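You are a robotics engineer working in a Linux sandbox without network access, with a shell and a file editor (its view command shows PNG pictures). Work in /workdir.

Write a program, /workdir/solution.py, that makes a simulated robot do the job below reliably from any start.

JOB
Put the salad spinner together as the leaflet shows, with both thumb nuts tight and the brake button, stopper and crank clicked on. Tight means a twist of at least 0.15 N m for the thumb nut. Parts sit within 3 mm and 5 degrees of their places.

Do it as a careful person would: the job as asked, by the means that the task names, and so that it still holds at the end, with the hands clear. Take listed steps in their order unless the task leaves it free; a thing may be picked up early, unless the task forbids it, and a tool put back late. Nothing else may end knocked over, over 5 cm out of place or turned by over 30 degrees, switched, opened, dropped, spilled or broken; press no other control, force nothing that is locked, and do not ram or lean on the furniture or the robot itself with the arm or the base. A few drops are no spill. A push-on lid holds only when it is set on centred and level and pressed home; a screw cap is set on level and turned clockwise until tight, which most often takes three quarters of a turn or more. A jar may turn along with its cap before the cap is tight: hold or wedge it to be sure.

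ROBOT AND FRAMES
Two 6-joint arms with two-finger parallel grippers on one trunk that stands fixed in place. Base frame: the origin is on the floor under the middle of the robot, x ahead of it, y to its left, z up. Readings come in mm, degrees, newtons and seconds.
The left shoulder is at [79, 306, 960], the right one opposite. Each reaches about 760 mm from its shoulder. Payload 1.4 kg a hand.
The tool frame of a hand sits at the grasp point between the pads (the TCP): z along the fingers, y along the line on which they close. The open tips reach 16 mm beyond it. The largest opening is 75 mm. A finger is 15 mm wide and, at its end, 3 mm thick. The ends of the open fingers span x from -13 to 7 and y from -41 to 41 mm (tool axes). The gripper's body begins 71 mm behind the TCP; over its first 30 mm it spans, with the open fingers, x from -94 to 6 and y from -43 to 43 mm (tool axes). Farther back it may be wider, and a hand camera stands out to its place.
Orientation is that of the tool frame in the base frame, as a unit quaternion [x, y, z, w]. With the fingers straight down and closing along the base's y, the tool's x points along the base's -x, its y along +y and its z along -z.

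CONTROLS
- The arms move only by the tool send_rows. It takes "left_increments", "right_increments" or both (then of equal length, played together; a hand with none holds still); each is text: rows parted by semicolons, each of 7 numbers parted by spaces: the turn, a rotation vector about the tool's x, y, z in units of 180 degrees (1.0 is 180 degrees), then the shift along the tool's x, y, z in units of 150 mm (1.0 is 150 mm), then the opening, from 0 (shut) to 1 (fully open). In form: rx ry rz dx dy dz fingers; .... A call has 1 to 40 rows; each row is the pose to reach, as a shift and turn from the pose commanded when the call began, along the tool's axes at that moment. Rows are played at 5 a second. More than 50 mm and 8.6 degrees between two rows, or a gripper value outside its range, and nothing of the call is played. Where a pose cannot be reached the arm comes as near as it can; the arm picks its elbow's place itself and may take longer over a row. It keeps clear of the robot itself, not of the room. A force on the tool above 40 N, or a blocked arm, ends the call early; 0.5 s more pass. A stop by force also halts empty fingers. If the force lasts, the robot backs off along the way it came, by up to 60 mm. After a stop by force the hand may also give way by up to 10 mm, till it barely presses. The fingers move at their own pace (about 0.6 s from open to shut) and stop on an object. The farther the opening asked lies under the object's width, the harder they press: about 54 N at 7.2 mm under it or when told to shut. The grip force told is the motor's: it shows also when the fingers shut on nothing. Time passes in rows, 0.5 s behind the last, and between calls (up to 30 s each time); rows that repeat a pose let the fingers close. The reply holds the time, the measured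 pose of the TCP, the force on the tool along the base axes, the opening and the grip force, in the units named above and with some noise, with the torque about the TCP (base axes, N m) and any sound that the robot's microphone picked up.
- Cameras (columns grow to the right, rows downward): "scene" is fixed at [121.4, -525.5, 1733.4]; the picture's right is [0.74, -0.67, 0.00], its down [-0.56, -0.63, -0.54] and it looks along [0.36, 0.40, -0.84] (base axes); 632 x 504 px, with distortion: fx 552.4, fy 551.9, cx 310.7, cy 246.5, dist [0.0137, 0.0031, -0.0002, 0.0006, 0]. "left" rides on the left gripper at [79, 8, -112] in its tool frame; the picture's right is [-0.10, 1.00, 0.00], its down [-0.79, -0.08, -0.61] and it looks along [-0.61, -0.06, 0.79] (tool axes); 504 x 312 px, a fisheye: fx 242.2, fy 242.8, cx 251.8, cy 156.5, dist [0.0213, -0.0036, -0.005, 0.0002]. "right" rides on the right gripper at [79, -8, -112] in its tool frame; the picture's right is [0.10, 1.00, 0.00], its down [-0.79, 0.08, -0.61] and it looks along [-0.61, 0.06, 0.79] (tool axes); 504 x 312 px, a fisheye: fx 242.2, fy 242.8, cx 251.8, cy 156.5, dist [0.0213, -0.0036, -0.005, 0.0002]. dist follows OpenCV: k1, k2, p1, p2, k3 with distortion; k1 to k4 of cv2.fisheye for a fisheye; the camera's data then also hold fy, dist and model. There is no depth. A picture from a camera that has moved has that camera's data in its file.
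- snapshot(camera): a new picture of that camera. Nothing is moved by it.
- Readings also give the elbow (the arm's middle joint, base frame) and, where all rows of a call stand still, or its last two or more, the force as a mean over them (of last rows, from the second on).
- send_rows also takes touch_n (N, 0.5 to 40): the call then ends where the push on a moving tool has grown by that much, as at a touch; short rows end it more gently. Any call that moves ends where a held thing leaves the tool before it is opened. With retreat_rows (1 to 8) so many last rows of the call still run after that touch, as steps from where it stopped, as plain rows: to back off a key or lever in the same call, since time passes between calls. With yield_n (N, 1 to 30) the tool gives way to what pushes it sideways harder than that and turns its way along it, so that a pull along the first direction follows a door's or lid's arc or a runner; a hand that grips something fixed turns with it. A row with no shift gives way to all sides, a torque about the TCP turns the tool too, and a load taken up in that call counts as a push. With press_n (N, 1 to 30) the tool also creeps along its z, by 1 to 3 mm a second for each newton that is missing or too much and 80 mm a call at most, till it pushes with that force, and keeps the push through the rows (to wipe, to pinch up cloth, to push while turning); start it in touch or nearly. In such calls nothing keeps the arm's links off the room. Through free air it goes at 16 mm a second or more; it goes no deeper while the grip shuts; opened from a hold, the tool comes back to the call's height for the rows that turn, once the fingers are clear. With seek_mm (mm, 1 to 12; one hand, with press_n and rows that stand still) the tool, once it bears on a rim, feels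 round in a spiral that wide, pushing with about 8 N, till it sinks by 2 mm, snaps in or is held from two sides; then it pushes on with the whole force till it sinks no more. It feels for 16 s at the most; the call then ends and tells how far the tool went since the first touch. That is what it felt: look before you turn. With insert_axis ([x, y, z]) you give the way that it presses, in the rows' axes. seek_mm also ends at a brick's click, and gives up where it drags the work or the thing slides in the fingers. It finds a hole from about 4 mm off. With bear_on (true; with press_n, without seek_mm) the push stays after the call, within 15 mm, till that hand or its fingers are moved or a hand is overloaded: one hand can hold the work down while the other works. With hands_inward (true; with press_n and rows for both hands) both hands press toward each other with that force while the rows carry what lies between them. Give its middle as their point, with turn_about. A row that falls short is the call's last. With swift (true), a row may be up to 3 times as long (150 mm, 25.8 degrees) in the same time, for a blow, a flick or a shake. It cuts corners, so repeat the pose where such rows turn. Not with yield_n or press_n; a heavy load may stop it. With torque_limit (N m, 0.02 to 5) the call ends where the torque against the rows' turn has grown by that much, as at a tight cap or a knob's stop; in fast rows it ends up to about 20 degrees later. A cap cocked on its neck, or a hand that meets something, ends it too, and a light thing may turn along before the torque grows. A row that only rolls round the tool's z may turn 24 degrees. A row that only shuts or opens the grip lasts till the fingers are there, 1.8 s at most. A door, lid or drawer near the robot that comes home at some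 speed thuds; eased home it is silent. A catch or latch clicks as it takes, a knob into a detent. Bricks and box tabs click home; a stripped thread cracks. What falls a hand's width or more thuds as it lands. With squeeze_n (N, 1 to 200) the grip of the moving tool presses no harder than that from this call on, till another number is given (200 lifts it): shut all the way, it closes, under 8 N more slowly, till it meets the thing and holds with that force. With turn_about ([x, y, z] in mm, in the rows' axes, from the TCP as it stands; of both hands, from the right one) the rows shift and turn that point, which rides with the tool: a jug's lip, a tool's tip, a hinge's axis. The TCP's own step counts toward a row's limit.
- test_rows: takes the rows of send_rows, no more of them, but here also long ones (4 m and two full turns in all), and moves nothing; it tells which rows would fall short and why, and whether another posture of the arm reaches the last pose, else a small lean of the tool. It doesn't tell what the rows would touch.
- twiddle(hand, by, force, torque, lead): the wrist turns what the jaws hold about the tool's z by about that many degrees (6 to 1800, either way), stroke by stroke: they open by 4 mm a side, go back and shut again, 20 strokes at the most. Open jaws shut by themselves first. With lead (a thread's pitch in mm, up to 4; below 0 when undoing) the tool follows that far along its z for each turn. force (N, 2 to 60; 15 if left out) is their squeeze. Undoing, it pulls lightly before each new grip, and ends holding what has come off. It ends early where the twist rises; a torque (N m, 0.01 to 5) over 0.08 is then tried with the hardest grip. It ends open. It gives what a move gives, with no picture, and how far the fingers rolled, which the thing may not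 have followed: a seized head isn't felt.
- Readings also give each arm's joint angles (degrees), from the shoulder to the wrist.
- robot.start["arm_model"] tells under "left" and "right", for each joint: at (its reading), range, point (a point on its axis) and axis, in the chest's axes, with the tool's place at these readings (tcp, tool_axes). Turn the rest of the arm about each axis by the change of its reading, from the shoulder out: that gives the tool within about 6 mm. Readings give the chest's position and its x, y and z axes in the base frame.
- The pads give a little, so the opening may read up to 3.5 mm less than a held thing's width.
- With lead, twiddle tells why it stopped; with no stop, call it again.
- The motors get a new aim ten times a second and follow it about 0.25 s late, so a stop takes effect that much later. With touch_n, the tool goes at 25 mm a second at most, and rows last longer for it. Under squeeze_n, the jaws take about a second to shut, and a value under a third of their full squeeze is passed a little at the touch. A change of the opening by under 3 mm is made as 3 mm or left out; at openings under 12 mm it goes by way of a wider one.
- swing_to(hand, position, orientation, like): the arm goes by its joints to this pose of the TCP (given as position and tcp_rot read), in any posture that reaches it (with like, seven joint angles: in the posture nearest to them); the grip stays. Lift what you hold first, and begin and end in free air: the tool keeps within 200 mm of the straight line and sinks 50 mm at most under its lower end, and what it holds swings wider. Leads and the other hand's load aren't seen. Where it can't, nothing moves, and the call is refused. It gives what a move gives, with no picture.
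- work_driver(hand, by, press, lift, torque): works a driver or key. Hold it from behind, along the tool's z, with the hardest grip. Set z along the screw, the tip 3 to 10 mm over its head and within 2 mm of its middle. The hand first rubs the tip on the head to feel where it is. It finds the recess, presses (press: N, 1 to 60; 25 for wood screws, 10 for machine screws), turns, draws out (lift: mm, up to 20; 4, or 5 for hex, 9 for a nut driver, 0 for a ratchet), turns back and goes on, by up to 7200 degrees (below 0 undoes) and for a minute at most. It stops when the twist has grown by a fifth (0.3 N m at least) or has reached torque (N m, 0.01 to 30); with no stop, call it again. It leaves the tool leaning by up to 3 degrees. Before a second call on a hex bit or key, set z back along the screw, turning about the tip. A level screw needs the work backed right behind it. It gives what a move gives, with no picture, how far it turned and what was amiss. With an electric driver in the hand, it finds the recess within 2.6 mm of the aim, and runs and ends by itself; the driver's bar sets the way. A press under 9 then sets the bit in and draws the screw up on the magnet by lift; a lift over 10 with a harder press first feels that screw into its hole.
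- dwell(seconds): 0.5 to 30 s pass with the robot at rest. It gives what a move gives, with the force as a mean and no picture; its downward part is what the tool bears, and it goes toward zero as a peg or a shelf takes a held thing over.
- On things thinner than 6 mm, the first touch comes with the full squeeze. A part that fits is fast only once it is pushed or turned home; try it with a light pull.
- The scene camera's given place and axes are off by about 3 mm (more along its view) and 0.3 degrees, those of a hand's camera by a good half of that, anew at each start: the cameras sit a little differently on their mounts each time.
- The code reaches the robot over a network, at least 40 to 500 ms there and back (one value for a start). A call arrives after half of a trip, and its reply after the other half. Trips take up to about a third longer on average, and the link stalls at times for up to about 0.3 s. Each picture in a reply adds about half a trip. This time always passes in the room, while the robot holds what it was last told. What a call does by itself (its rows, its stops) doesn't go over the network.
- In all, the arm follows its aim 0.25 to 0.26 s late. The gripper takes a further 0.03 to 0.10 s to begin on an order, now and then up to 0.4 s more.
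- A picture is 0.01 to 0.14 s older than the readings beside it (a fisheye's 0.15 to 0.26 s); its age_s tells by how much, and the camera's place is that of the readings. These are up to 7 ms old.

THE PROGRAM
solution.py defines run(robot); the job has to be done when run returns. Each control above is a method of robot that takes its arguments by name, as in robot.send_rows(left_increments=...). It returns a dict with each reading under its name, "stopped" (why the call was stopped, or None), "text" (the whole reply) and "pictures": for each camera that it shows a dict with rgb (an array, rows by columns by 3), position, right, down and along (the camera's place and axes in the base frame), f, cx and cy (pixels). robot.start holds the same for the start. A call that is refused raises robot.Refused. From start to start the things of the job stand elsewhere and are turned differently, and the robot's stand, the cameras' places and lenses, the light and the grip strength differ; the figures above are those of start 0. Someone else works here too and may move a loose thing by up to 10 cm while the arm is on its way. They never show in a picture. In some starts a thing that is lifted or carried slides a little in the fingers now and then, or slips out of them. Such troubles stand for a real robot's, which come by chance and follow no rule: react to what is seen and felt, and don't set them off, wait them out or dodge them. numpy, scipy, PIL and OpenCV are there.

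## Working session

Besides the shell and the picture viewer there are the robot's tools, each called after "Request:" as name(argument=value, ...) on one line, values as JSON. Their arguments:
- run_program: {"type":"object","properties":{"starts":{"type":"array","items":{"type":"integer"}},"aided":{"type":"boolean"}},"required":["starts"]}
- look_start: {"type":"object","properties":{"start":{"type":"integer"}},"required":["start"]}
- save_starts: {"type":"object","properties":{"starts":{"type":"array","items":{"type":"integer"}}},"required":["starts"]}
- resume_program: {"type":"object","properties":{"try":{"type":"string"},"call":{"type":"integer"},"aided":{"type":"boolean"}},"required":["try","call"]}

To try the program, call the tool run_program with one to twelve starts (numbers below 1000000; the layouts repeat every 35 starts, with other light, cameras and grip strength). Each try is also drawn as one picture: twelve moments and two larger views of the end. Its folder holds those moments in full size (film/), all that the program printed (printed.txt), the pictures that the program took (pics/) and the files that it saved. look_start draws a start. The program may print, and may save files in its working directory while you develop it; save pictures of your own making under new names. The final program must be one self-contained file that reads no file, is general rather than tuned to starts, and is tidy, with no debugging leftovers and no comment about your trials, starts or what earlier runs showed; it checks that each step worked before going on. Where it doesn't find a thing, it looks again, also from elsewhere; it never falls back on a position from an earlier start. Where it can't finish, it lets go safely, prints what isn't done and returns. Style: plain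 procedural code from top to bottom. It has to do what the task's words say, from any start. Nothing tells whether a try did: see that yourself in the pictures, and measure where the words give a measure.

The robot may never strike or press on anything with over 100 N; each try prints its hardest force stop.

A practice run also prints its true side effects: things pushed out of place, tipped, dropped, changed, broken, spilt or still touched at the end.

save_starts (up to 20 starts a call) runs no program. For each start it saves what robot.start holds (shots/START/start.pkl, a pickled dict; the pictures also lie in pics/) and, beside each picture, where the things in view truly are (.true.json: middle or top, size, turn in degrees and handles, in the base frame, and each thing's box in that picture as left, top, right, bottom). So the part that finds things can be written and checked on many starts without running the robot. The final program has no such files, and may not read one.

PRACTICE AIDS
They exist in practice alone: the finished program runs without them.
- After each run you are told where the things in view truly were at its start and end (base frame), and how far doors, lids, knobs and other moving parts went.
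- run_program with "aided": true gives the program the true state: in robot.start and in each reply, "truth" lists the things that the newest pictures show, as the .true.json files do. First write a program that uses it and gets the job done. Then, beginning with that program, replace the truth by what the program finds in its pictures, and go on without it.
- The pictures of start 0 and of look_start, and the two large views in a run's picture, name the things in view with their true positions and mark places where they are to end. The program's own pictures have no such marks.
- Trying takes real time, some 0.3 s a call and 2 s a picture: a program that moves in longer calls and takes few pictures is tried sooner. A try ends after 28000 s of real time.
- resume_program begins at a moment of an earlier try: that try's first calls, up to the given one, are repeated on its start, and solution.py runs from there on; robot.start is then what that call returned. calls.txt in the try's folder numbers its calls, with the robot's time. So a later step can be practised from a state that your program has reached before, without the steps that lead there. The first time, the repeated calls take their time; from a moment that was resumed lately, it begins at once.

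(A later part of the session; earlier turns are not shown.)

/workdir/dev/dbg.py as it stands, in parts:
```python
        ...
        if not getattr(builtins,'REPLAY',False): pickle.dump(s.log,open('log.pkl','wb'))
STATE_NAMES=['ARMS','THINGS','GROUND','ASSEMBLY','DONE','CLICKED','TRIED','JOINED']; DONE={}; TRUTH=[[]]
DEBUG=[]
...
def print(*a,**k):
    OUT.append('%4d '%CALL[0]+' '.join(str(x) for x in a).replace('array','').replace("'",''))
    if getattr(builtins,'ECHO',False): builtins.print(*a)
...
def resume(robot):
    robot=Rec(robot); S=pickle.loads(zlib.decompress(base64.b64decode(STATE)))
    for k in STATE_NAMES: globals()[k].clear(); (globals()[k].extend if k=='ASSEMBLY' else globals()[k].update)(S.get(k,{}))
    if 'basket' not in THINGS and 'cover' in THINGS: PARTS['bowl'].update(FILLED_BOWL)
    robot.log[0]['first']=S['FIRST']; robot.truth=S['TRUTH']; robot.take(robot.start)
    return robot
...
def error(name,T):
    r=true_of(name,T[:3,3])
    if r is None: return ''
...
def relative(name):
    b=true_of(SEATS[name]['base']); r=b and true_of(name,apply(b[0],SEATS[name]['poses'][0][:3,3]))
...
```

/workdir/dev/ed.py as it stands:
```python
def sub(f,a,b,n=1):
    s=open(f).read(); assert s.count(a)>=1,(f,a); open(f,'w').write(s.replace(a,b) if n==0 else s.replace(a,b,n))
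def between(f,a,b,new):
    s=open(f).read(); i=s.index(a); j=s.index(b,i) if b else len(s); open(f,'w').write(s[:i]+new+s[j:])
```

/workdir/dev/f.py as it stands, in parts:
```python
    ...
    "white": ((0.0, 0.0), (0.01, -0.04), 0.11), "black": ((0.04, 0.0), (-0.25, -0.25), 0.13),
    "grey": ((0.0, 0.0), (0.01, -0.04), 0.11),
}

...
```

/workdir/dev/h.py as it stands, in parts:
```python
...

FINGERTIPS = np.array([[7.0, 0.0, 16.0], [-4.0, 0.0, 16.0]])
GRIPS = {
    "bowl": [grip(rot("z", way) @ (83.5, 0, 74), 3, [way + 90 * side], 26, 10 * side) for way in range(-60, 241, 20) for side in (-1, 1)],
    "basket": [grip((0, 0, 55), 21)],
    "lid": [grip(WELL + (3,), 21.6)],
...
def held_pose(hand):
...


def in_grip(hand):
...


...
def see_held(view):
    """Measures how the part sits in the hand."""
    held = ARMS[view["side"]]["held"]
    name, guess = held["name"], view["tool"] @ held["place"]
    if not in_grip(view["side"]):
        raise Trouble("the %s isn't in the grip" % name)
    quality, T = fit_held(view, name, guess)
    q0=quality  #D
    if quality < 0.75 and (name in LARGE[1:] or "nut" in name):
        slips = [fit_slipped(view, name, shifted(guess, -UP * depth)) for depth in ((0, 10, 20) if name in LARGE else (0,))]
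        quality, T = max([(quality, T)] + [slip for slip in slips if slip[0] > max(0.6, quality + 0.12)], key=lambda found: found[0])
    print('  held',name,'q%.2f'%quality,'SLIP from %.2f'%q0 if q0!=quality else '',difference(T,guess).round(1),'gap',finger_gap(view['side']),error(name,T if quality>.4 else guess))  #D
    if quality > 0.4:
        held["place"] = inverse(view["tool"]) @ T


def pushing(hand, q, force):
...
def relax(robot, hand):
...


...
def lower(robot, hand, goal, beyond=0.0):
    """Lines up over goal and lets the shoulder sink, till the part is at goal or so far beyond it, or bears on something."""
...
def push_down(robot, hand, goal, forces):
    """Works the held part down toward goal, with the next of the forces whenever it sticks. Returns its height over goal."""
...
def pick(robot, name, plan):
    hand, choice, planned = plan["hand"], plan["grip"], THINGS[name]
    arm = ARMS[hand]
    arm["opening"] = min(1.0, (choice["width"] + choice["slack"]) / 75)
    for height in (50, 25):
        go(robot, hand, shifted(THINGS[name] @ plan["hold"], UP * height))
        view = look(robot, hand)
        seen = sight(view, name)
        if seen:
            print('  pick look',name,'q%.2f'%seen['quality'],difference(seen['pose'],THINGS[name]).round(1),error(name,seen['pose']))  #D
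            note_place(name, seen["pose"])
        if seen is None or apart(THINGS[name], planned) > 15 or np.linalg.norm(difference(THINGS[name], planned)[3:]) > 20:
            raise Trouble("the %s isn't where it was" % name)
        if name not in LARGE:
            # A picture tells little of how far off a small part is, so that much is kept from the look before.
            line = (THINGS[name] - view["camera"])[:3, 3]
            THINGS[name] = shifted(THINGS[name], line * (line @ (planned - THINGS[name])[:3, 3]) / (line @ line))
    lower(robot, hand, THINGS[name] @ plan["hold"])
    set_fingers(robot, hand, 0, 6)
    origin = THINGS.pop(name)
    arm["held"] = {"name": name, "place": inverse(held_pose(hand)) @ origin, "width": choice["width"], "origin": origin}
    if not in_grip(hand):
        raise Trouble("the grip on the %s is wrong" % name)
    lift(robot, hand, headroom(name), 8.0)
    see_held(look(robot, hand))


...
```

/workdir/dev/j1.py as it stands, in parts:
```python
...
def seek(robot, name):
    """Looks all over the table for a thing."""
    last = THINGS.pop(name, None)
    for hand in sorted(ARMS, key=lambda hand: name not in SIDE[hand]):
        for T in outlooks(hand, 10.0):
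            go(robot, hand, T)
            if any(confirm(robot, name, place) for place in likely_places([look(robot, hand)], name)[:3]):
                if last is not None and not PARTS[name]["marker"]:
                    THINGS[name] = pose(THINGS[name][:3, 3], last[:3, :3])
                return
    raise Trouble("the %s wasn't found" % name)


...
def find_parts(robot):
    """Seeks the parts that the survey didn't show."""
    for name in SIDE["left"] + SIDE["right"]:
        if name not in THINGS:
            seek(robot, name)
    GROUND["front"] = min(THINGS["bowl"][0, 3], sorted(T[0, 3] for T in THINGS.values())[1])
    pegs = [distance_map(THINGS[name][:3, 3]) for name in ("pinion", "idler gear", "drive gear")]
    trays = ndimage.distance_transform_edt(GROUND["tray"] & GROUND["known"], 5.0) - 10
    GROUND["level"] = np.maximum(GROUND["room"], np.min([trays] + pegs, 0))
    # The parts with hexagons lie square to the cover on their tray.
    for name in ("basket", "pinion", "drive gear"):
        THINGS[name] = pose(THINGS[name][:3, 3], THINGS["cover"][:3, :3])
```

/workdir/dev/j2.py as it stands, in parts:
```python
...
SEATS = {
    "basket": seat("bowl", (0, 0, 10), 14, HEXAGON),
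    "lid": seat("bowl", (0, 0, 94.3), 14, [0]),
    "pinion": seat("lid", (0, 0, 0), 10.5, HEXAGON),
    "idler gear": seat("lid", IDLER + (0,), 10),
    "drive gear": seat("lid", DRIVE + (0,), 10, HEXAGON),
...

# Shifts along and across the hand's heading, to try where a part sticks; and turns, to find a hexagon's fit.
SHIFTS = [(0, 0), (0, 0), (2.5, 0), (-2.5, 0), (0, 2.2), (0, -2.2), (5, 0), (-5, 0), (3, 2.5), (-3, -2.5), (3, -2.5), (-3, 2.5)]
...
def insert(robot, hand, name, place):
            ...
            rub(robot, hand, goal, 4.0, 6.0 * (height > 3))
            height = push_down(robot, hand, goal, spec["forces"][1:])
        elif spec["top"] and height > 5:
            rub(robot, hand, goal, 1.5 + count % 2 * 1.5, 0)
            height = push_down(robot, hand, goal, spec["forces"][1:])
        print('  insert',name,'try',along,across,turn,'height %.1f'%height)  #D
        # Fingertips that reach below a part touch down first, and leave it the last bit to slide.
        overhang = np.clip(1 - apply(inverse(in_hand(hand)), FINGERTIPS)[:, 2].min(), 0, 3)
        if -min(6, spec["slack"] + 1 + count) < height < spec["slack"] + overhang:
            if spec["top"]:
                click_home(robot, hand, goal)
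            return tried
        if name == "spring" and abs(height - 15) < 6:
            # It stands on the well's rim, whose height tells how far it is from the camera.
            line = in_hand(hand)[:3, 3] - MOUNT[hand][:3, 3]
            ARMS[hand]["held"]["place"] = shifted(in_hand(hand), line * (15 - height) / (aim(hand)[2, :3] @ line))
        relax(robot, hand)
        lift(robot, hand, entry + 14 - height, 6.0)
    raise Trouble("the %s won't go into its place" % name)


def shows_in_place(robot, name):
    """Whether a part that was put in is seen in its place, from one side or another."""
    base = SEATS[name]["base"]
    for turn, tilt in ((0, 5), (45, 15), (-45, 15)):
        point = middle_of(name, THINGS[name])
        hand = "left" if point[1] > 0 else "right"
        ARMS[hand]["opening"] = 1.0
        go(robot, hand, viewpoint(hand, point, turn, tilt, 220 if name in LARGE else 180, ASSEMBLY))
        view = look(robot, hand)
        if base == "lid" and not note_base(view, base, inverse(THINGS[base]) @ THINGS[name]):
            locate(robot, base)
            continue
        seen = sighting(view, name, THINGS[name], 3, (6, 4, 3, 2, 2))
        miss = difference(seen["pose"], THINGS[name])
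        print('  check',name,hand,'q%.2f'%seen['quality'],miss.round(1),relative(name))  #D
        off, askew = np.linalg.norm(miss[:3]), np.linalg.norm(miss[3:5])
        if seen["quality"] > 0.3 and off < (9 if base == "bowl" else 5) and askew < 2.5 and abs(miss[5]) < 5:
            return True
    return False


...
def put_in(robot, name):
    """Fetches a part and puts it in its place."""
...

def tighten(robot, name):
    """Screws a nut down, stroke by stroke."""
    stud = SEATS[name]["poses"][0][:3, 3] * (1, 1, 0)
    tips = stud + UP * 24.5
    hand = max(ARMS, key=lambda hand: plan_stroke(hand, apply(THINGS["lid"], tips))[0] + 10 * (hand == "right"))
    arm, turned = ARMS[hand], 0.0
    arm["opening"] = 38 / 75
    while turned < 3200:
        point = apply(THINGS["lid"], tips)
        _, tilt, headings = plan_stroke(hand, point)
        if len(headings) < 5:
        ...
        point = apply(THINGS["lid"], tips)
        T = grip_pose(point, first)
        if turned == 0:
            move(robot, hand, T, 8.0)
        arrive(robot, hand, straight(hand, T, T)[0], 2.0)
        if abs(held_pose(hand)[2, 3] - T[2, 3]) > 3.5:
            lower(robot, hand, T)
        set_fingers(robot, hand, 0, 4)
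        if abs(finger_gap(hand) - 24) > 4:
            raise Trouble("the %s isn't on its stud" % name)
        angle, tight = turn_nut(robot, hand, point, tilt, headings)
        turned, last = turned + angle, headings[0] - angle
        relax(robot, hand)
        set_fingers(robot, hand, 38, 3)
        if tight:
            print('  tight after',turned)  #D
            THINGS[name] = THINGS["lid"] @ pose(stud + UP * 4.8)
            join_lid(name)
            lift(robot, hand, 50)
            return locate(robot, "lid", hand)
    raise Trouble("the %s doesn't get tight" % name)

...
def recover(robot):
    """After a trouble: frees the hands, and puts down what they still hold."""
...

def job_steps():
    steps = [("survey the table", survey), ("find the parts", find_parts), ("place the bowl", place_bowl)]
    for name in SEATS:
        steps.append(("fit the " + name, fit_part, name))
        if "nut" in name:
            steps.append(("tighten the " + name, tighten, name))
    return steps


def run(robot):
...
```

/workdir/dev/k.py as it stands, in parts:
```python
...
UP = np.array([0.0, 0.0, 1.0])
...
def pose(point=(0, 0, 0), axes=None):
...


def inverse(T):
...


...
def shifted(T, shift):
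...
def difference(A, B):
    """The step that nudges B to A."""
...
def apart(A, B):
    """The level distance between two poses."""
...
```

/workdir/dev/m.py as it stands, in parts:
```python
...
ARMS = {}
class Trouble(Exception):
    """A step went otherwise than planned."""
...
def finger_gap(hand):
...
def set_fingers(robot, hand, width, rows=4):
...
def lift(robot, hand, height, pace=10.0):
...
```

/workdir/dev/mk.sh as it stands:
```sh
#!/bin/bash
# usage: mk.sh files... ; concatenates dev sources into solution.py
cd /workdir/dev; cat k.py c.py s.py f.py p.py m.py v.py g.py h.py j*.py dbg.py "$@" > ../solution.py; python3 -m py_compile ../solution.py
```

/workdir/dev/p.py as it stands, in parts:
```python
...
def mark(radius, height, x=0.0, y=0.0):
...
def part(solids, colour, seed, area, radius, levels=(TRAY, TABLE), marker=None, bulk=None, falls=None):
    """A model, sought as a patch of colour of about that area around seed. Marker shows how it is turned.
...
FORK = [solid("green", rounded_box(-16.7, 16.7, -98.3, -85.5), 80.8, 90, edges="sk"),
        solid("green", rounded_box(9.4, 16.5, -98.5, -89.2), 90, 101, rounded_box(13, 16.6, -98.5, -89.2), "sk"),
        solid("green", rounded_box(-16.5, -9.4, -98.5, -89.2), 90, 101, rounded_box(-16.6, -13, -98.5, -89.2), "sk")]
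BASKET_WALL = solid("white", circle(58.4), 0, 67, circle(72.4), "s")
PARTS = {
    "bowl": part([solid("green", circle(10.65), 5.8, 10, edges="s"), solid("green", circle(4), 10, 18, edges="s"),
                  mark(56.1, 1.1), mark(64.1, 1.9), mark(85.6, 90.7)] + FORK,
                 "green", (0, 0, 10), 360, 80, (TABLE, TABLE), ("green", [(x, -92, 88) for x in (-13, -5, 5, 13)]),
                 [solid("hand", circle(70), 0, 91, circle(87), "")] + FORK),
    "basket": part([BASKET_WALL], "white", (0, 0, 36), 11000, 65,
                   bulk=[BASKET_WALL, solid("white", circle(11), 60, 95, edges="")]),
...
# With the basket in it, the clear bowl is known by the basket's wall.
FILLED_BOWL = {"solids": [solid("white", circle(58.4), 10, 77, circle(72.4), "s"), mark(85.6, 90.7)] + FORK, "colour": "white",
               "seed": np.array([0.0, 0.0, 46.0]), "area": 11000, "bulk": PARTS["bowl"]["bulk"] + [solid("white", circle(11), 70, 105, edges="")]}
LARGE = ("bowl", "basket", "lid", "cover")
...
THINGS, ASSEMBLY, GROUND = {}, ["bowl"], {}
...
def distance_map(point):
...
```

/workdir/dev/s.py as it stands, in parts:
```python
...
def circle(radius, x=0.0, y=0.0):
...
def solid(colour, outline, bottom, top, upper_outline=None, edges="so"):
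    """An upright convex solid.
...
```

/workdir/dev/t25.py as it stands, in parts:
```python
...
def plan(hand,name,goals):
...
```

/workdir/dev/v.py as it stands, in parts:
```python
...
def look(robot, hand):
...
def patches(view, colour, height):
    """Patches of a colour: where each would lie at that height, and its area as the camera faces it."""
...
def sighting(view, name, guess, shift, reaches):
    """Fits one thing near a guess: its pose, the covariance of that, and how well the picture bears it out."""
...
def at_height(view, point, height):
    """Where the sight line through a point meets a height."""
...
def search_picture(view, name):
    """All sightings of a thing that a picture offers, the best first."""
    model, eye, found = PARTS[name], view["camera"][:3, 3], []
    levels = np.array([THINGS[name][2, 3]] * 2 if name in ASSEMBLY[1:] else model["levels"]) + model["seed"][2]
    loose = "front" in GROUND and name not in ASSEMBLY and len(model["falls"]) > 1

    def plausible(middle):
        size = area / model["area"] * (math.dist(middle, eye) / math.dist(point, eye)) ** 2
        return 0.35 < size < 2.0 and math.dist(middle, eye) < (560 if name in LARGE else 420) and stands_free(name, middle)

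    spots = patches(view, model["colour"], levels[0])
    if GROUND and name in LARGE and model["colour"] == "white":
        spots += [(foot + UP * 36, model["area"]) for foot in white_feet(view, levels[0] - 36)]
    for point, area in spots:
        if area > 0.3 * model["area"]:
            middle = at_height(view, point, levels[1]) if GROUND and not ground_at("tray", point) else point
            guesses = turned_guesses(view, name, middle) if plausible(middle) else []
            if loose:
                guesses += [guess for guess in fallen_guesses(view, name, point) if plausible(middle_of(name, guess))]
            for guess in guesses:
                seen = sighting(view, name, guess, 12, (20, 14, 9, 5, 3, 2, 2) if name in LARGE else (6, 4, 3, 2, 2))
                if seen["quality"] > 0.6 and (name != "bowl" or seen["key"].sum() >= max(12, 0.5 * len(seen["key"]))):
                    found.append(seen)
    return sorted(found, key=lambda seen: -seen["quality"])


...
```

```bash
cd /workdir/dev; mkdir -p old8; cp k.py c.py s.py f.py p.py m.py v.py g.py h.py j1.py j2.py dbg.py old8/
cat > e90.py <<'EOF'
from ed import *
# A
sub('p.py','"basket": part([BASKET_WALL], "white"','"basket": part([BASKET_WALL, mark(72.4, 67)], "white"')
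sub('p.py','''FILLED_BOWL = {"solids": [solid("white", circle(58.4), 10, 77, circle(72.4), "s"), mark(85.6, 90.7)] + FORK, "colour": "white",
               "seed": np.array([0.0, 0.0, 46.0]), "area": 11000, "bulk": PARTS["bowl"]["bulk"] + [solid("white", circle(11), 70, 105, edges="")]}''',
'''FILLED_BOWL = {"solids": [solid("white", circle(58.4), 10, 77, circle(72.4), "s"), mark(72.4, 77), mark(85.6, 90.7)] + FORK,
               "colour": "white", "seed": np.array([0.0, 0.0, 46.0]), "area": 11000,
               "bulk": PARTS["bowl"]["bulk"] + [solid("white", circle(11), 70, 105, edges="")]}''')
sub('j1.py','''                return
    raise Trouble("the %s wasn't found" % name)''','''                return
    if last is not None:
        THINGS[name] = last
    raise Trouble("the %s wasn't found" % name)''')
# C
sub('h.py','''FINGERTIPS = np.array([[7.0, 0.0, 16.0], [-4.0, 0.0, 16.0]])
''','''FINGERTIPS = np.array([[7.0, 0.0, 16.0], [-4.0, 0.0, 16.0]])
# The part's name for each grip that came up empty.
MISSES = []
''')
sub('h.py','''    lower(robot, hand, THINGS[name] @ plan["hold"])
    set_fingers(robot, hand, 0, 6)
    origin = THINGS.pop(name)
''','''    # A part that the fingers have missed is taken to lie a little lower than it seems.
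    origin = THINGS[name]
    origin = pose(at_height(view, origin[:3, 3], origin[2, 3] - min(4, 2 * MISSES.count(name))), origin[:3, :3])
    lower(robot, hand, origin @ plan["hold"])
    set_fingers(robot, hand, 0, 6)
    del THINGS[name]
''')
sub('h.py','''    if not in_grip(hand):
        raise Trouble("the grip on the %s is wrong" % name)''','''    if not in_grip(hand):
        MISSES.extend([name] * (finger_gap(hand) < choice["width"]))
        raise Trouble("the grip on the %s is wrong" % name)''')
# D
sub('f.py','''    "grey": ((0.0, 0.0), (0.01, -0.04), 0.11),
''','''    "grey": ((0.0, 0.0), (0.01, -0.04), 0.11), "straw": ((-0.02, -0.48), (0.08, -0.72), 0.08),
''')
sub('v.py','''    if GROUND and name in LARGE and model["colour"] == "white":''','''    if model["colour"] == "yellow":
        # Under glare, yellow pales to straw.
        spots += patches(view, "yellow straw", levels[0])
    if GROUND and name in LARGE and model["colour"] == "white":''')
# E
sub('j1.py','''    pegs = [distance_map(THINGS[name][:3, 3]) for name in ("pinion", "idler gear", "drive gear")]''',
'''    pegs = [distance_map(THINGS[name][:3, 3]) for name in ("pinion", "idler gear", "drive gear", "first nut", "second nut", "spring")]''')
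sub('dbg.py',"'TRIED','JOINED']","'TRIED','JOINED','MISSES']")
sub('dbg.py',"if k=='ASSEMBLY' else","if k in('ASSEMBLY','MISSES') else")
# B
sub('j2.py','''# Shifts along and across''','''def takes_lid_along(robot, hand, goal):
    """Tries the held nut with a light pull: once it is on its thread, it lifts the lid a little."""
    place, heights = inverse(THINGS["lid"]) @ goal, []
    relax(robot, hand)
    for rise in (0, 6):
        lift(robot, hand, rise, 3.0)
        seen = sighting(look(robot, hand), "lid", THINGS["lid"], 6, (10, 6, 3, 2, 2))
        heights.append([(seen["pose"] @ place)[2, 3], held_pose(hand)[2, 3]])
        print('  pull','q%.2f'%seen['quality'],difference(seen['pose'],THINGS['lid']).round(1),np.round(heights[-1],1),relative(ARMS[hand]['held']['name']),error('lid',seen['pose']))  #D
    lid_rise, nut_rise = np.diff(heights, axis=0)[0]
    print('  rises %.1f %.1f'%(lid_rise,nut_rise))  #D
    if lid_rise > 0.4 * nut_rise:
        push_down(robot, hand, shifted(goal, UP * (heights[0][1] - goal[2, 3])), (0, 2))
    return lid_rise > 0.4 * nut_rise


# Shifts along and across''')
sub('j2.py','''        if -min(6, spec["slack"] + 1 + count) < height < spec["slack"] + overhang:
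''','''        seated = -6 < height < spec["slack"] + overhang or "snap" in ARMS[hand]["heard"]
        if takes_lid_along(robot, hand, goal) if "nut" in name else seated:
''')
sub('j2.py','''        if seen["quality"] > 0.3 and off <''','''        if seen["quality"] > 0.4 and off <''')
EOF
python3 e90.py; diff old7/j2.py j2.py | head -80; cat r2.py; cat r3.py | head -30
```

```text
145a146,161
> def takes_lid_along(robot, hand, goal):
>     """Tries the held nut with a light pull: once it is on its thread, it lifts the lid a little."""
>     place, heights = inverse(THINGS["lid"]) @ goal, []
>     relax(robot, hand)
>     for rise in (0, 6):
>         lift(robot, hand, rise, 3.0)
>         seen = sighting(look(robot, hand), "lid", THINGS["lid"], 6, (10, 6, 3, 2, 2))
>         heights.append([(seen["pose"] @ place)[2, 3], held_pose(hand)[2, 3]])
>         print('  pull','q%.2f'%seen['quality'],difference(seen['pose'],THINGS['lid']).round(1),np.round(heights[-1],1),relative(ARMS[hand]['held']['name']),error('lid',seen['pose']))  #D
>     lid_rise, nut_rise = np.diff(heights, axis=0)[0]
>     print('  rises %.1f %.1f'%(lid_rise,nut_rise))  #D
>     if lid_rise > 0.4 * nut_rise:
>         push_down(robot, hand, shifted(goal, UP * (heights[0][1] - goal[2, 3])), (0, 2))
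>     return lid_rise > 0.4 * nut_rise
> 
> 
176c192,193
<         if -6 < height < spec["slack"] + overhang:
---
>         seated = -6 < height < spec["slack"] + overhang or "snap" in ARMS[hand]["heard"]
>         if takes_lid_along(robot, hand, goal) if "nut" in name else seated:
205c222
<         if seen["quality"] > 0.38 and off < (9 if base == "bowl" else 5) and askew < 2.5 and abs(miss[5]) < 5:
---
>         if seen["quality"] > 0.4 and off < (9 if base == "bowl" else 5) and askew < 2.5 and abs(miss[5]) < 5:
345a363,364
>         if abs(held_pose(hand)[2, 3] - T[2, 3]) > 3.5:
>             lower(robot, hand, T)
def drop(robot, name, rng, natural):
    locate(robot, name)
    base = SEATS[name]["base"]
    B = THINGS[base] if base in ASSEMBLY else THINGS["bowl"] @ SEATS["lid"]["poses"][0]
    plan = plan_carry(name, B @ SEATS[name]["poses"]); hand = plan["hand"]; arm = ARMS[hand]
    pick(robot, name, plan)
    origin = arm["held"]["origin"]
    T = shifted(aim(hand), UP * rng.uniform(0, 1) * (CRUISE - aim(hand)[2, 3]))
    if not natural:
        for _ in range(20):
            P = nudged(shifted(aim(hand), UP * rng.uniform(15, 50)), np.r_[0, 0, 0, rot('z', rng.uniform(0, 360))[:, 0] * rng.uniform(35, 55)])
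            if joints_for(hand, P) is not None and clearance(P, 75) > 15: T = P; break
    T = raised(hand, T, 0)
    move(robot, hand, T)
    z = held_pose(hand)[2, 3] - origin[2, 3]
    rows = lambda o, n: "; ".join(["0 0 0 0 0 0 %g" % o] * n)
    robot.send_rows(**{hand + "_increments": rows(0, 2)}, squeeze_n=1)
    arm["reply"] = robot.send_rows(**{hand + "_increments": rows(1, 12)}, squeeze_n=200)
    arm.update(held=None, opening=1.0); THINGS[name] = origin
    go(robot, hand, viewpoint(hand, apply(origin, PARTS[name]["seed"]), 0, 10, 320, [name]))
    look(robot, hand); robot.note(drop=name, kind='far', origin=origin, natural=natural)
    known = [T[:3, 3] for other, T in THINGS.items() if other != name and 'nut' in other]
    def mine():
        C = [t for t in TRUTH[0] if t['name'] == TRUE_NAMES.get(name, 'thumb nut') and 'centre' in t]
        return next((t for t in C if 'nut' not in name or all(math.dist(t['centre'][:2], p[:2]) > 8 for p in known)), None)
    t = mine()
    if t is None:
        robot.snapshot(camera='scene'); t = mine()
    print('DROP', name, 'natural' if natural else 'tilted', 'from %.0f' % z, t and ('moved %.0f' % math.dist(t['centre'][:2], apply(origin, CENTRES.get(name, (0, 0, 0)))[:2]), t['centre'], 'tilt', t['tilt'], 'yaw', t['yaw'], t['foot_top_z'], t['size']))
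    if t is None or t['centre'][2] < 700:
        del THINGS[name]; return False
    if t['tilt'] < 8 and name in ('basket', 'lid'): return True
    point = np.array(t['centre'])
    THINGS[name] = pose(np.r_[point[:2], t['foot_top_z'][0]], rot('z', t['yaw'])) @ pose(-np.array(CENTRES.get(name, (0, 0, 0)), float))
    for turn, tilt, distance in ((-35, 15, 190), (35, 15, 190), (0, 0, 200)):
        hand = "left" if point[1] > 0 else "right"
        go(robot, hand, viewpoint(hand, point, turn, tilt, distance + 60 * (name in LARGE), [name]))
        look(robot, hand); robot.note(drop=name, kind='near')
    return False

def run(robot):
    robot = Rec(robot)
    try:
        ARMS.update({hand: new_arm(robot.start, hand) for hand in ARM_BASE})
        rng = np.random.default_rng(int(abs(robot.start['left_position'][0]) * 10))
        persist(robot, survey); persist(robot, find_parts); robot.mark('parts')
        for name in ('basket', 'lid', 'cover', 'drive gear', 'crank', 'first nut', 'second nut', 'button', 'stopper', 'spring', 'pinion'):
            try:
                if drop(robot, name, rng, name in LARGE or rng.uniform() < 0.45):
                    if name == 'basket' or 'basket' not in THINGS: fit_part(robot, name)
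            except (Trouble, robot.Refused) as trouble:
                print('trouble', name, trouble)
                try: recover(robot)
                except (Trouble, robot.Refused) as trouble: print('again', trouble)
        print('end')
    except Exception as e:
        print(traceback.format_exc()[-1500:]); print('FAILED',repr(e))
    finish(robot)
def mine(robot, name):
    robot.snapshot(camera='scene')
    known = [T[:3, 3] for other, T in THINGS.items() if other != name and 'nut' in other]
    C = [t for t in TRUTH[0] if t['name'] == TRUE_NAMES.get(name, 'thumb nut') and 'centre' in t]
    t = next((t for t in C if 'nut' not in name or all(math.dist(t['centre'][:2], p[:2]) > 20 for p in known)), None)
    return t and (t['centre'], 'tilt', t['tilt'])

def flip(robot, name):
    global fallen
    for _ in range(3):
        locate(robot, name)
        real = fallen; fallen = lambda T: True
        a, b = benches(name, 110, THINGS[name]), benches(name, 0, THINGS[name])
        try: plan = plan_carry(name, np.concatenate([a[0], b[0]]), np.r_[a[1], b[1] + 60 + 20 * b[0][:, 1, 1]])
        finally: fallen = real
        pick(robot, name, plan); set_down(robot, plan['hand'], plan['goal']); THINGS[name] = upright(plan['goal'], TRAY)
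        if fallen(plan['goal']): return

def drop(robot, name, rng):
    locate(robot, name)
    plan = plan_carry(name, THINGS['lid'] @ SEATS[name]["poses"]); hand = plan["hand"]; arm = ARMS[hand]
    pick(robot, name, plan)
    origin = arm["held"]["origin"]; T = aim(hand)
    for _ in range(40):
        P = nudged(shifted(aim(hand), UP * rng.uniform(0, 30)), np.r_[0, 0, 0, rot('z', rng.uniform(0, 360))[:, 0] * rng.uniform(45, 65)])
        if joints_for(hand, P) is not None and clearance(P, 75) > 15: T = P; break
    move(robot, hand, T)
    rows = lambda o, n: "; ".join(["0 0 0 0 0 0 %g" % o] * n)
    robot.send_rows(**{hand + "_increments": rows(0, 2)}, squeeze_n=1)
    arm["reply"] = robot.send_rows(**{hand + "_increments": rows(1, 12)}, squeeze_n=200)
```

```bash
cd /workdir; grep -h "check" runs/04[0156]_*/out.txt | grep -v nut | sed 's/ gear//' | awk '{print $3, $5}' | sort | awk '{a[$1]=a[$1]" "substr($2,2)} END{for(k in a) print k":"a[k]}' | cut -c1-200
cd dev; sed -i 's/if seen\["quality"\] > 0.4 and off </if seen["quality"] > 0.38 and off </' j2.py; python3 res.py 046_start255 "first nutT"; echo "LAST='fit the second nut'" >> st.py; ./mk.sh st.py r1.py
```

```text
pinion: 0.51 0.58 0.60 0.60 0.66 0.66 0.67 0.67 0.67 0.67 0.69 0.70 0.71 0.71 0.71 0.71 0.71 0.72 0.72 0.73 0.73 0.74 0.74 0.74 0.74 0.74 0.74 0.74 0.75 0.75 0.75 0.75 0.75 0.76 0.77 0.77 0.77 0.78 0.
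idler: 0.55 0.59 0.63 0.67 0.70 0.71 0.71 0.72 0.72 0.73 0.73 0.73 0.74 0.74 0.74 0.74 0.75 0.75 0.75 0.75 0.75 0.76 0.76 0.76 0.76 0.76 0.77 0.78 0.78 0.78 0.79 0.79 0.80 0.80 0.80 0.80 0.80 0.81 0.8
basket: 0.17 0.19 0.23 0.24 0.33 0.37 0.43 0.55 0.55 0.56 0.62 0.62 0.63 0.65 0.69 0.72 0.72 0.76 0.77 0.77 0.77 0.77 0.78 0.78 0.78 0.78 0.78 0.79 0.79 0.79 0.80 0.81 0.81 0.82 0.82 0.82 0.83 0.83 0.
lid: 0.68 0.70 0.70 0.71 0.71 0.71 0.71 0.71 0.72 0.73 0.73 0.73 0.73 0.74 0.75 0.76 0.76 0.76 0.77 0.77 0.77 0.78 0.78 0.78 0.78 0.79 0.79 0.79 0.79 0.79 0.79 0.80 0.80 0.80 0.81 0.81 0.81 0.82 0.82 
drive: 0.55 0.55 0.55 0.55 0.57 0.57 0.57 0.59 0.59 0.61 0.61 0.61 0.64 0.64 0.65 0.65 0.65 0.65 0.66 0.66 0.66 0.66 0.68 0.68 0.68 0.69 0.69 0.70 0.70 0.70 0.70 0.70 0.71 0.71 0.72 0.73 0.73 0.73 0.7
spring: 0.55 0.60 0.62 0.65 0.71 0.71 0.75 0.76 0.76 0.76 0.76 0.81 0.81 0.81 0.81 0.81 0.85 0.85 0.86 0.86 0.86 0.90 0.90 0.90 0.90 0.90 0.90 0.90 0.90 0.90 0.90 0.90 0.90 0.90 0.90 0.90 0.90 0.90 0.
cover: 0.74 0.75 0.77 0.79 0.79 0.81 0.81 0.82 0.82 0.83 0.83 0.84 0.84 0.84 0.84 0.85 0.85 0.85 0.86 0.86 0.86 0.87 0.87 0.88 0.88 0.89 0.89 0.89 0.89 0.89 0.90 0.90 0.90 0.90 0.90 0.90 0.91 0.91 0.9
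046_start255 call 586
```

Request:
resume_program(try="046_start255", call=586, aided=true)

```text
start 255: the program ran to its end; ended at 1691 s after 51 calls; force stops 0; side effects: none; picture: runs/047_start255/film.png
truly, at the start (base frame, mm): spinner bowl middle [524.0, 35.0, 790.0], turned 115.0 degrees; spinner basket middle [576.0, 403.0, 792.0], turned -90.0 degrees; spinner lid middle [598.0, -206.0, 758.0], turned -85.0 degrees; yellow pinion middle [451.0, 439.0, 755.0], turned -90.0 degrees; blue idler gear middle [450.0, 369.0, 755.0], turned -90.0 degrees; white drive gear middle [450.0, 284.0, 766.0], turned -90.0 degrees; gear cover middle [576.0, 261.0, 753.0], turned -90.0 degrees; brake spring middle [400.0, -109.0, 753.0], turned -32.0 degrees; thumb nut middle [595.0, -353.0, 758.0], turned -85.0 degrees; thumb nut middle [537.0, -357.0, 758.0], turned -85.0 degrees; crank wheel middle [667.0, -347.0, 761.0], turned -85.0 degrees; brake button middle [475.0, -267.0, 754.0], turned -85.0 degrees; rinse stopper middle [480.0, -324.0, 754.0], turned -85.0 degrees; first spinner tray middle [530.0, 343.0, 748.0], turned -90.0 degrees; second spinner tray middle [574.0, -254.0, 747.0], turned -85.0 degrees
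truly, at the end (base frame, mm): spinner bowl middle [472.0, 61.0, 790.0], turned 46.0 degrees; spinner basket middle [467.0, 65.0, 798.0], turned -134.0 degrees; spinner lid middle [472.0, 61.0, 838.0], turned 46.0 degrees; white drive gear middle [504.0, 103.0, 850.0], turned -134.0 degrees; gear cover middle [486.0, 85.0, 843.0], turned 46.0 degrees; brake spring middle [400.0, -109.0, 753.0], turned -32.0 degrees; thumb nut middle [426.0, 88.0, 853.0], turned -64.0 degrees; thumb nut middle [492.0, 24.0, 859.0], turned -39.0 degrees; crank wheel middle [667.0, -347.0, 761.0], turned -85.0 degrees; brake button middle [475.0, -267.0, 754.0], turned -85.0 degrees; rinse stopper middle [480.0, -324.0, 754.0], turned -85.0 degrees; first spinner tray middle [530.0, 343.0, 748.0], turned -90.0 degrees; second spinner tray middle [574.0, -254.0, 747.0], turned -85.0 degrees
 637 all done; troubles: []
```

```bash
cd /workdir; cut -c1-200 runs/047_start255/out.txt
```

```text
 589   look second nut right (q0.87, ([-3.2, -0.8, -0. , -0. , -0. ,  0. ]), E[-0.8 -2.1 -0.0 y0 t0])
 589 plan second nut right cost 2.6 grip [ 0.  0. 18.] q [ -8.  41.   6. -75.   2.   5.] [ 38.  48. -30. -45.   2.   5.] tilt 24
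 591   pick look second nut q0.89 [ 0.5 -1.7 -0.  -0.  -0.   0. ] E[-0.3 -3.8 -0.0 y0 t0]
 593   pick look second nut q0.88 [-0.5 -0.4 -0.  -0.  -0.  -0. ] E[-1.1 -4.2 0.3 y0 t0]
 594     off [ 1.89 -1.8 ] [-6.3  0.   0.3  0.1]
 595     off [1.   0.05] [-6.5  0.6  0.6 -0. ]
 597   lowered 2 [-0.  -0.3 -0.9 -0.6  0.1  0. ] [1.3, 0.1, 1.5]
 600   held second nut q0.91  [-0.6  0.3 -0.7  0.5 -0.5 -0. ] gap 23.3 E[-1.0 -2.6 1.2 y0 t3]
 602   held second nut q0.83  [-0.1 -0.1 -0.1  0.5  0.5 -0. ] gap 23.3 E[-0.9 -2.5 3.0 y0 t1]
 602   base lid (q0.88, ([ 0.2,  0.8,  0. ,  0.4, -0.3,  0.4]), E[1.7 -0.5 0.4 y-0 t0])
 604   held second nut q0.86  [-0.2  0.1 -0.   0.1  0.4 -0. ] gap 23.3 E[-2.0 -2.1 3.7 y0 t2]
 604   base lid (q0.79, ([-0.1,  0.8,  1.6,  0. , -0.2,  0.1]), E[1.5 0.3 1.8 y-0 t0])
 606     arrive [ 7.4  5.3 12.5]
 607     arrive [ 1.4 -0.2  3.2]
 607     off [-1.5   0.21] [-9.9 -0.8  1.3 -0. ]
 608     off [0.5  0.84] [-10.6  -0.9   0.8  -0. ]
 609     off [ 1.33 -0.6 ] [-10.5  -0.9   0.8  -0.3]
 610     off [0.46 0.6 ] [-11.3  -0.6   1.    0.1]
 615   lowered 4 [ 0.5  0.1 -1.6 -0.2 -0.  -0.1] [-1.0, -0.4, 4.6]
 616     press 0 3.4 [ 3.9  0.1  7.8  0.5 -1.  -0.1] F [-2.8, -1.5, -0.5] 
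 617     press 2 4.0 [ 4.1  1.3  4.1  0.5 -0.9 -0. ] F [-0.4, -0.5, 0.5] 
 618     press 2 4.0 [ 3.3  0.7  3.9  0.1 -0.5 -0. ] F [2.3, 1.7, 5.3] 
 619     press 3 0.0 [-3.2 -3.  -0.6 -0.8  0.9 -0. ] F [-3.2, -2.7, -0.1] 
 620     press 3 0.0 [-2.9 -2.4 -1.2 -0.3  0.4 -0.1] F [-1.3, -1.9, 0.9] 
 620   insert second nut try 0 0 0 height -1.2
 622   pull q0.79 [ 0.5  0.2 -1.   0.2 -0.1  0.1] [846.9 847.9] R[-0.0 0.3 -1.0 y-85 t0] E[2.0 0.5 0.9 y0 t0]
 624   pull q0.81 [ 0.5 -0.5  6.1  0.  -0.1  0.1] [854.  855.1] R[-0.7 -0.4 -1.0 y-85 t0] E[2.0 -0.2 1.0 y0 t0]
 624   rises 7.2 7.1
 625     press 0 4.0 [-1.3 -3.2  0.6 -0.8  0.2  0. ] F [0.2, -0.5, -1.5] 
 626     press 0 0.6 [-0.9 -3.  -0.  -0.4  0.3 -0.2] F [-0.2, 1.1, 0.5] 
 627     press 2 0.0 [-1.9 -3.  -0.6 -0.5  0.4 -0.1] F [0.4, 0.0, 0.2] 
 633   base lid (q0.91, ([ 0.8, -1.7, -0.6, -0.3,  0. ,  0.3]), E[1.3 -1.4 1.3 y0 t0])
 633   check second nut left q0.90 [-0.9  0.4 -0.  -0.  -0.   0. ] R[-0.7 -0.4 -1.0 y-85 t0]
 633 == second nut call 633 t 1680.4
 637 all done; troubles: []
```

```bash
cd /workdir/dev; cat > e91.py <<'EOF'
from ed import *
between('j2.py','def takes_lid_along','# Shifts along and across','''def on_thread(robot, hand, place):
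    """Whether the held nut is on its stud: by how it shows, else by a light pull, which then lifts the lid a little."""
    def stud_in(view):
        return sighting(view, "lid", THINGS["lid"], 6, (10, 6, 3, 2, 2))["pose"] @ place

    relax(robot, hand)
    view = look(robot, hand)
    quality, stud, nut = see_held(view), stud_in(view), held_pose(hand)
    miss, line = difference(nut, stud), (nut - view["camera"])[:3, 3] / apart(nut, view["camera"])
    print('  thread q%.2f across %.1f along %.1f tilt %.1f'%(quality,np.linalg.norm(np.cross(miss[:3], line)),miss[:3] @ line,np.linalg.norm(miss[3:5])),miss.round(1),relative(ARMS[hand]['held']['name']))  #D
    if quality > 0.55 and np.linalg.norm(np.cross(miss[:3], line)) < 1.8 and abs(miss[:3] @ line) < 5 and np.linalg.norm(miss[3:5]) < 5:
        return True
    for _ in range(3):
        if held_pose(hand)[2, 3] < nut[2, 3] + 2:
            lift(robot, hand, 2.5, 3.0)
    lid_rise, nut_rise = (stud_in(look(robot, hand)) - stud)[2, 3], (held_pose(hand) - nut)[2, 3]
    print('  rises %.1f %.1f'%(lid_rise,nut_rise),relative(ARMS[hand]['held']['name']))  #D
    if lid_rise < nut_rise / 2:
        return False
    push_down(robot, hand, nut, (0, 2))
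    return True


''')
sub('j2.py','''if takes_lid_along(robot, hand, goal) if "nut" in name else seated:''','''if on_thread(robot, hand, tried) if "nut" in name else seated:''')
sub('j2.py','''        lift(robot, hand, entry + 14 - height, 6.0)''','''        lift(robot, hand, entry + 14 - (held_pose(hand) - goal)[2, 3], 6.0)''')
sub('h.py','''    """Measures how the part sits in the hand."""''','''    """Measures how the part sits in the hand. Returns how well it showed."""''')
sub('h.py','''        held["place"] = inverse(view["tool"]) @ T
''','''        held["place"] = inverse(view["tool"]) @ T
    return quality
''')
sub('j2.py','''        if abs(finger_gap(hand) - 24) > 4:
            raise''','''        if abs(finger_gap(hand) - 24) > 4:
            recover(robot)
            if not shows_in_place(robot, name):
                ASSEMBLY.remove(name)
            raise''')
sub('j2.py','''        turned, last = turned + angle, headings[0] - angle
''','''        turned, last = turned + angle, headings[0] - angle
        THINGS[name] = shifted(THINGS[name], -UP * angle / 360)
''')
sub('j2.py','''def tighten(robot, name):
    """Screws a nut down, stroke by stroke."""
''','''def fit_nut(robot, name):
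    """Sets a nut on its stud and screws it down, stroke by stroke."""
    if name not in ASSEMBLY:
        put_in(robot, name)
''')
between('j2.py','def job_steps','def run(robot)','''def job_steps():
    steps = [("survey the table", survey), ("find the parts", find_parts), ("place the bowl", place_bowl)]
    return steps + [("fit the " + name, fit_nut if "nut" in name else fit_part, name) for name in SEATS]


''')
EOF
python3 e91.py; grep -n "def apart" -A3 k.py; grep -n "def difference" -A4 k.py;  ./mk.sh r1.py; cat rep.py | head -40
```

```text
70:def apart(A, B):
71-    """The level distance between two poses."""
72-    return math.hypot(*(A - B)[:2, 3])
73-
57:def difference(A, B):
58-    """The step that nudges B to A."""
59-    return np.r_[A[:3, 3] - B[:3, 3], turn_vector(A[:3, :3] @ B[:3, :3].T)]
60-
61-
from sol import *
d=glob.glob('/workdir/runs/'+sys.argv[1]+'*')[0]; L=pickle.load(open(d+'/log.pkl','rb')); f=L[0].get('first',0)
for i in range(int(sys.argv[2])-f,min(len(L),int(sys.argv[3])+1-f)):
    e=L[i]; r=e['reply']; n=e.get('note',{})
    if e['name']=='snapshot': continue
    h=n.get('hand') or e['args'].get('hand') or ('left' if 'left_increments' in e['args'] else 'right')
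    extra=[l for l in r['text'].split('\n') if not l.startswith(('left_','right_','time','chest'))]
    print(i+f,e['name'][:5],'q',joints_of(r,h).round(1),'q-cmd',(joints_of(r,h)-n['cmd']).round(1) if 'cmd' in n else '','p',r[h+'_position'],'F',r[h+'_force'],'M',r[h+'_ft_torque'],'gap',r[h+'_finger_gap'],*extra)
```

```bash
cd /workdir/dev; python3 - <<'EOF'
from ed import *
sub('j2.py','''    miss, line = difference(nut, stud), (nut - view["camera"])[:3, 3] / apart(nut, view["camera"])
    print('  thread q%.2f across %.1f along %.1f tilt %.1f'%(quality,np.linalg.norm(np.cross(miss[:3], line)),miss[:3] @ line,np.linalg.norm(miss[3:5])),miss.round(1),relative(ARMS[hand]['held']['name']))  #D
    if quality > 0.55 and np.linalg.norm(np.cross(miss[:3], line)) < 1.8 and abs(miss[:3] @ line) < 5 and np.linalg.norm(miss[3:5]) < 5:
        return True
''','''    miss, line = difference(nut, stud), (nut - view["camera"])[:3, 3]
    across, along, askew = np.linalg.norm(np.cross(miss[:3], line)), abs(miss[:3] @ line), np.linalg.norm(miss[3:5])
    print('  thread q%.2f across %.1f along %.1f tilt %.1f'%(quality,across/np.linalg.norm(line),along/np.linalg.norm(line),askew),miss.round(1),relative(ARMS[hand]['held']['name']))  #D
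    if quality > 0.55 and max(across / 1.8, along / 5) < np.linalg.norm(line) and askew < 5:
        return True
''')
EOF
./mk.sh r1.py; python3 -m pyflakes ../solution.py 2>/dev/null | head
```

```text
(no output)
```

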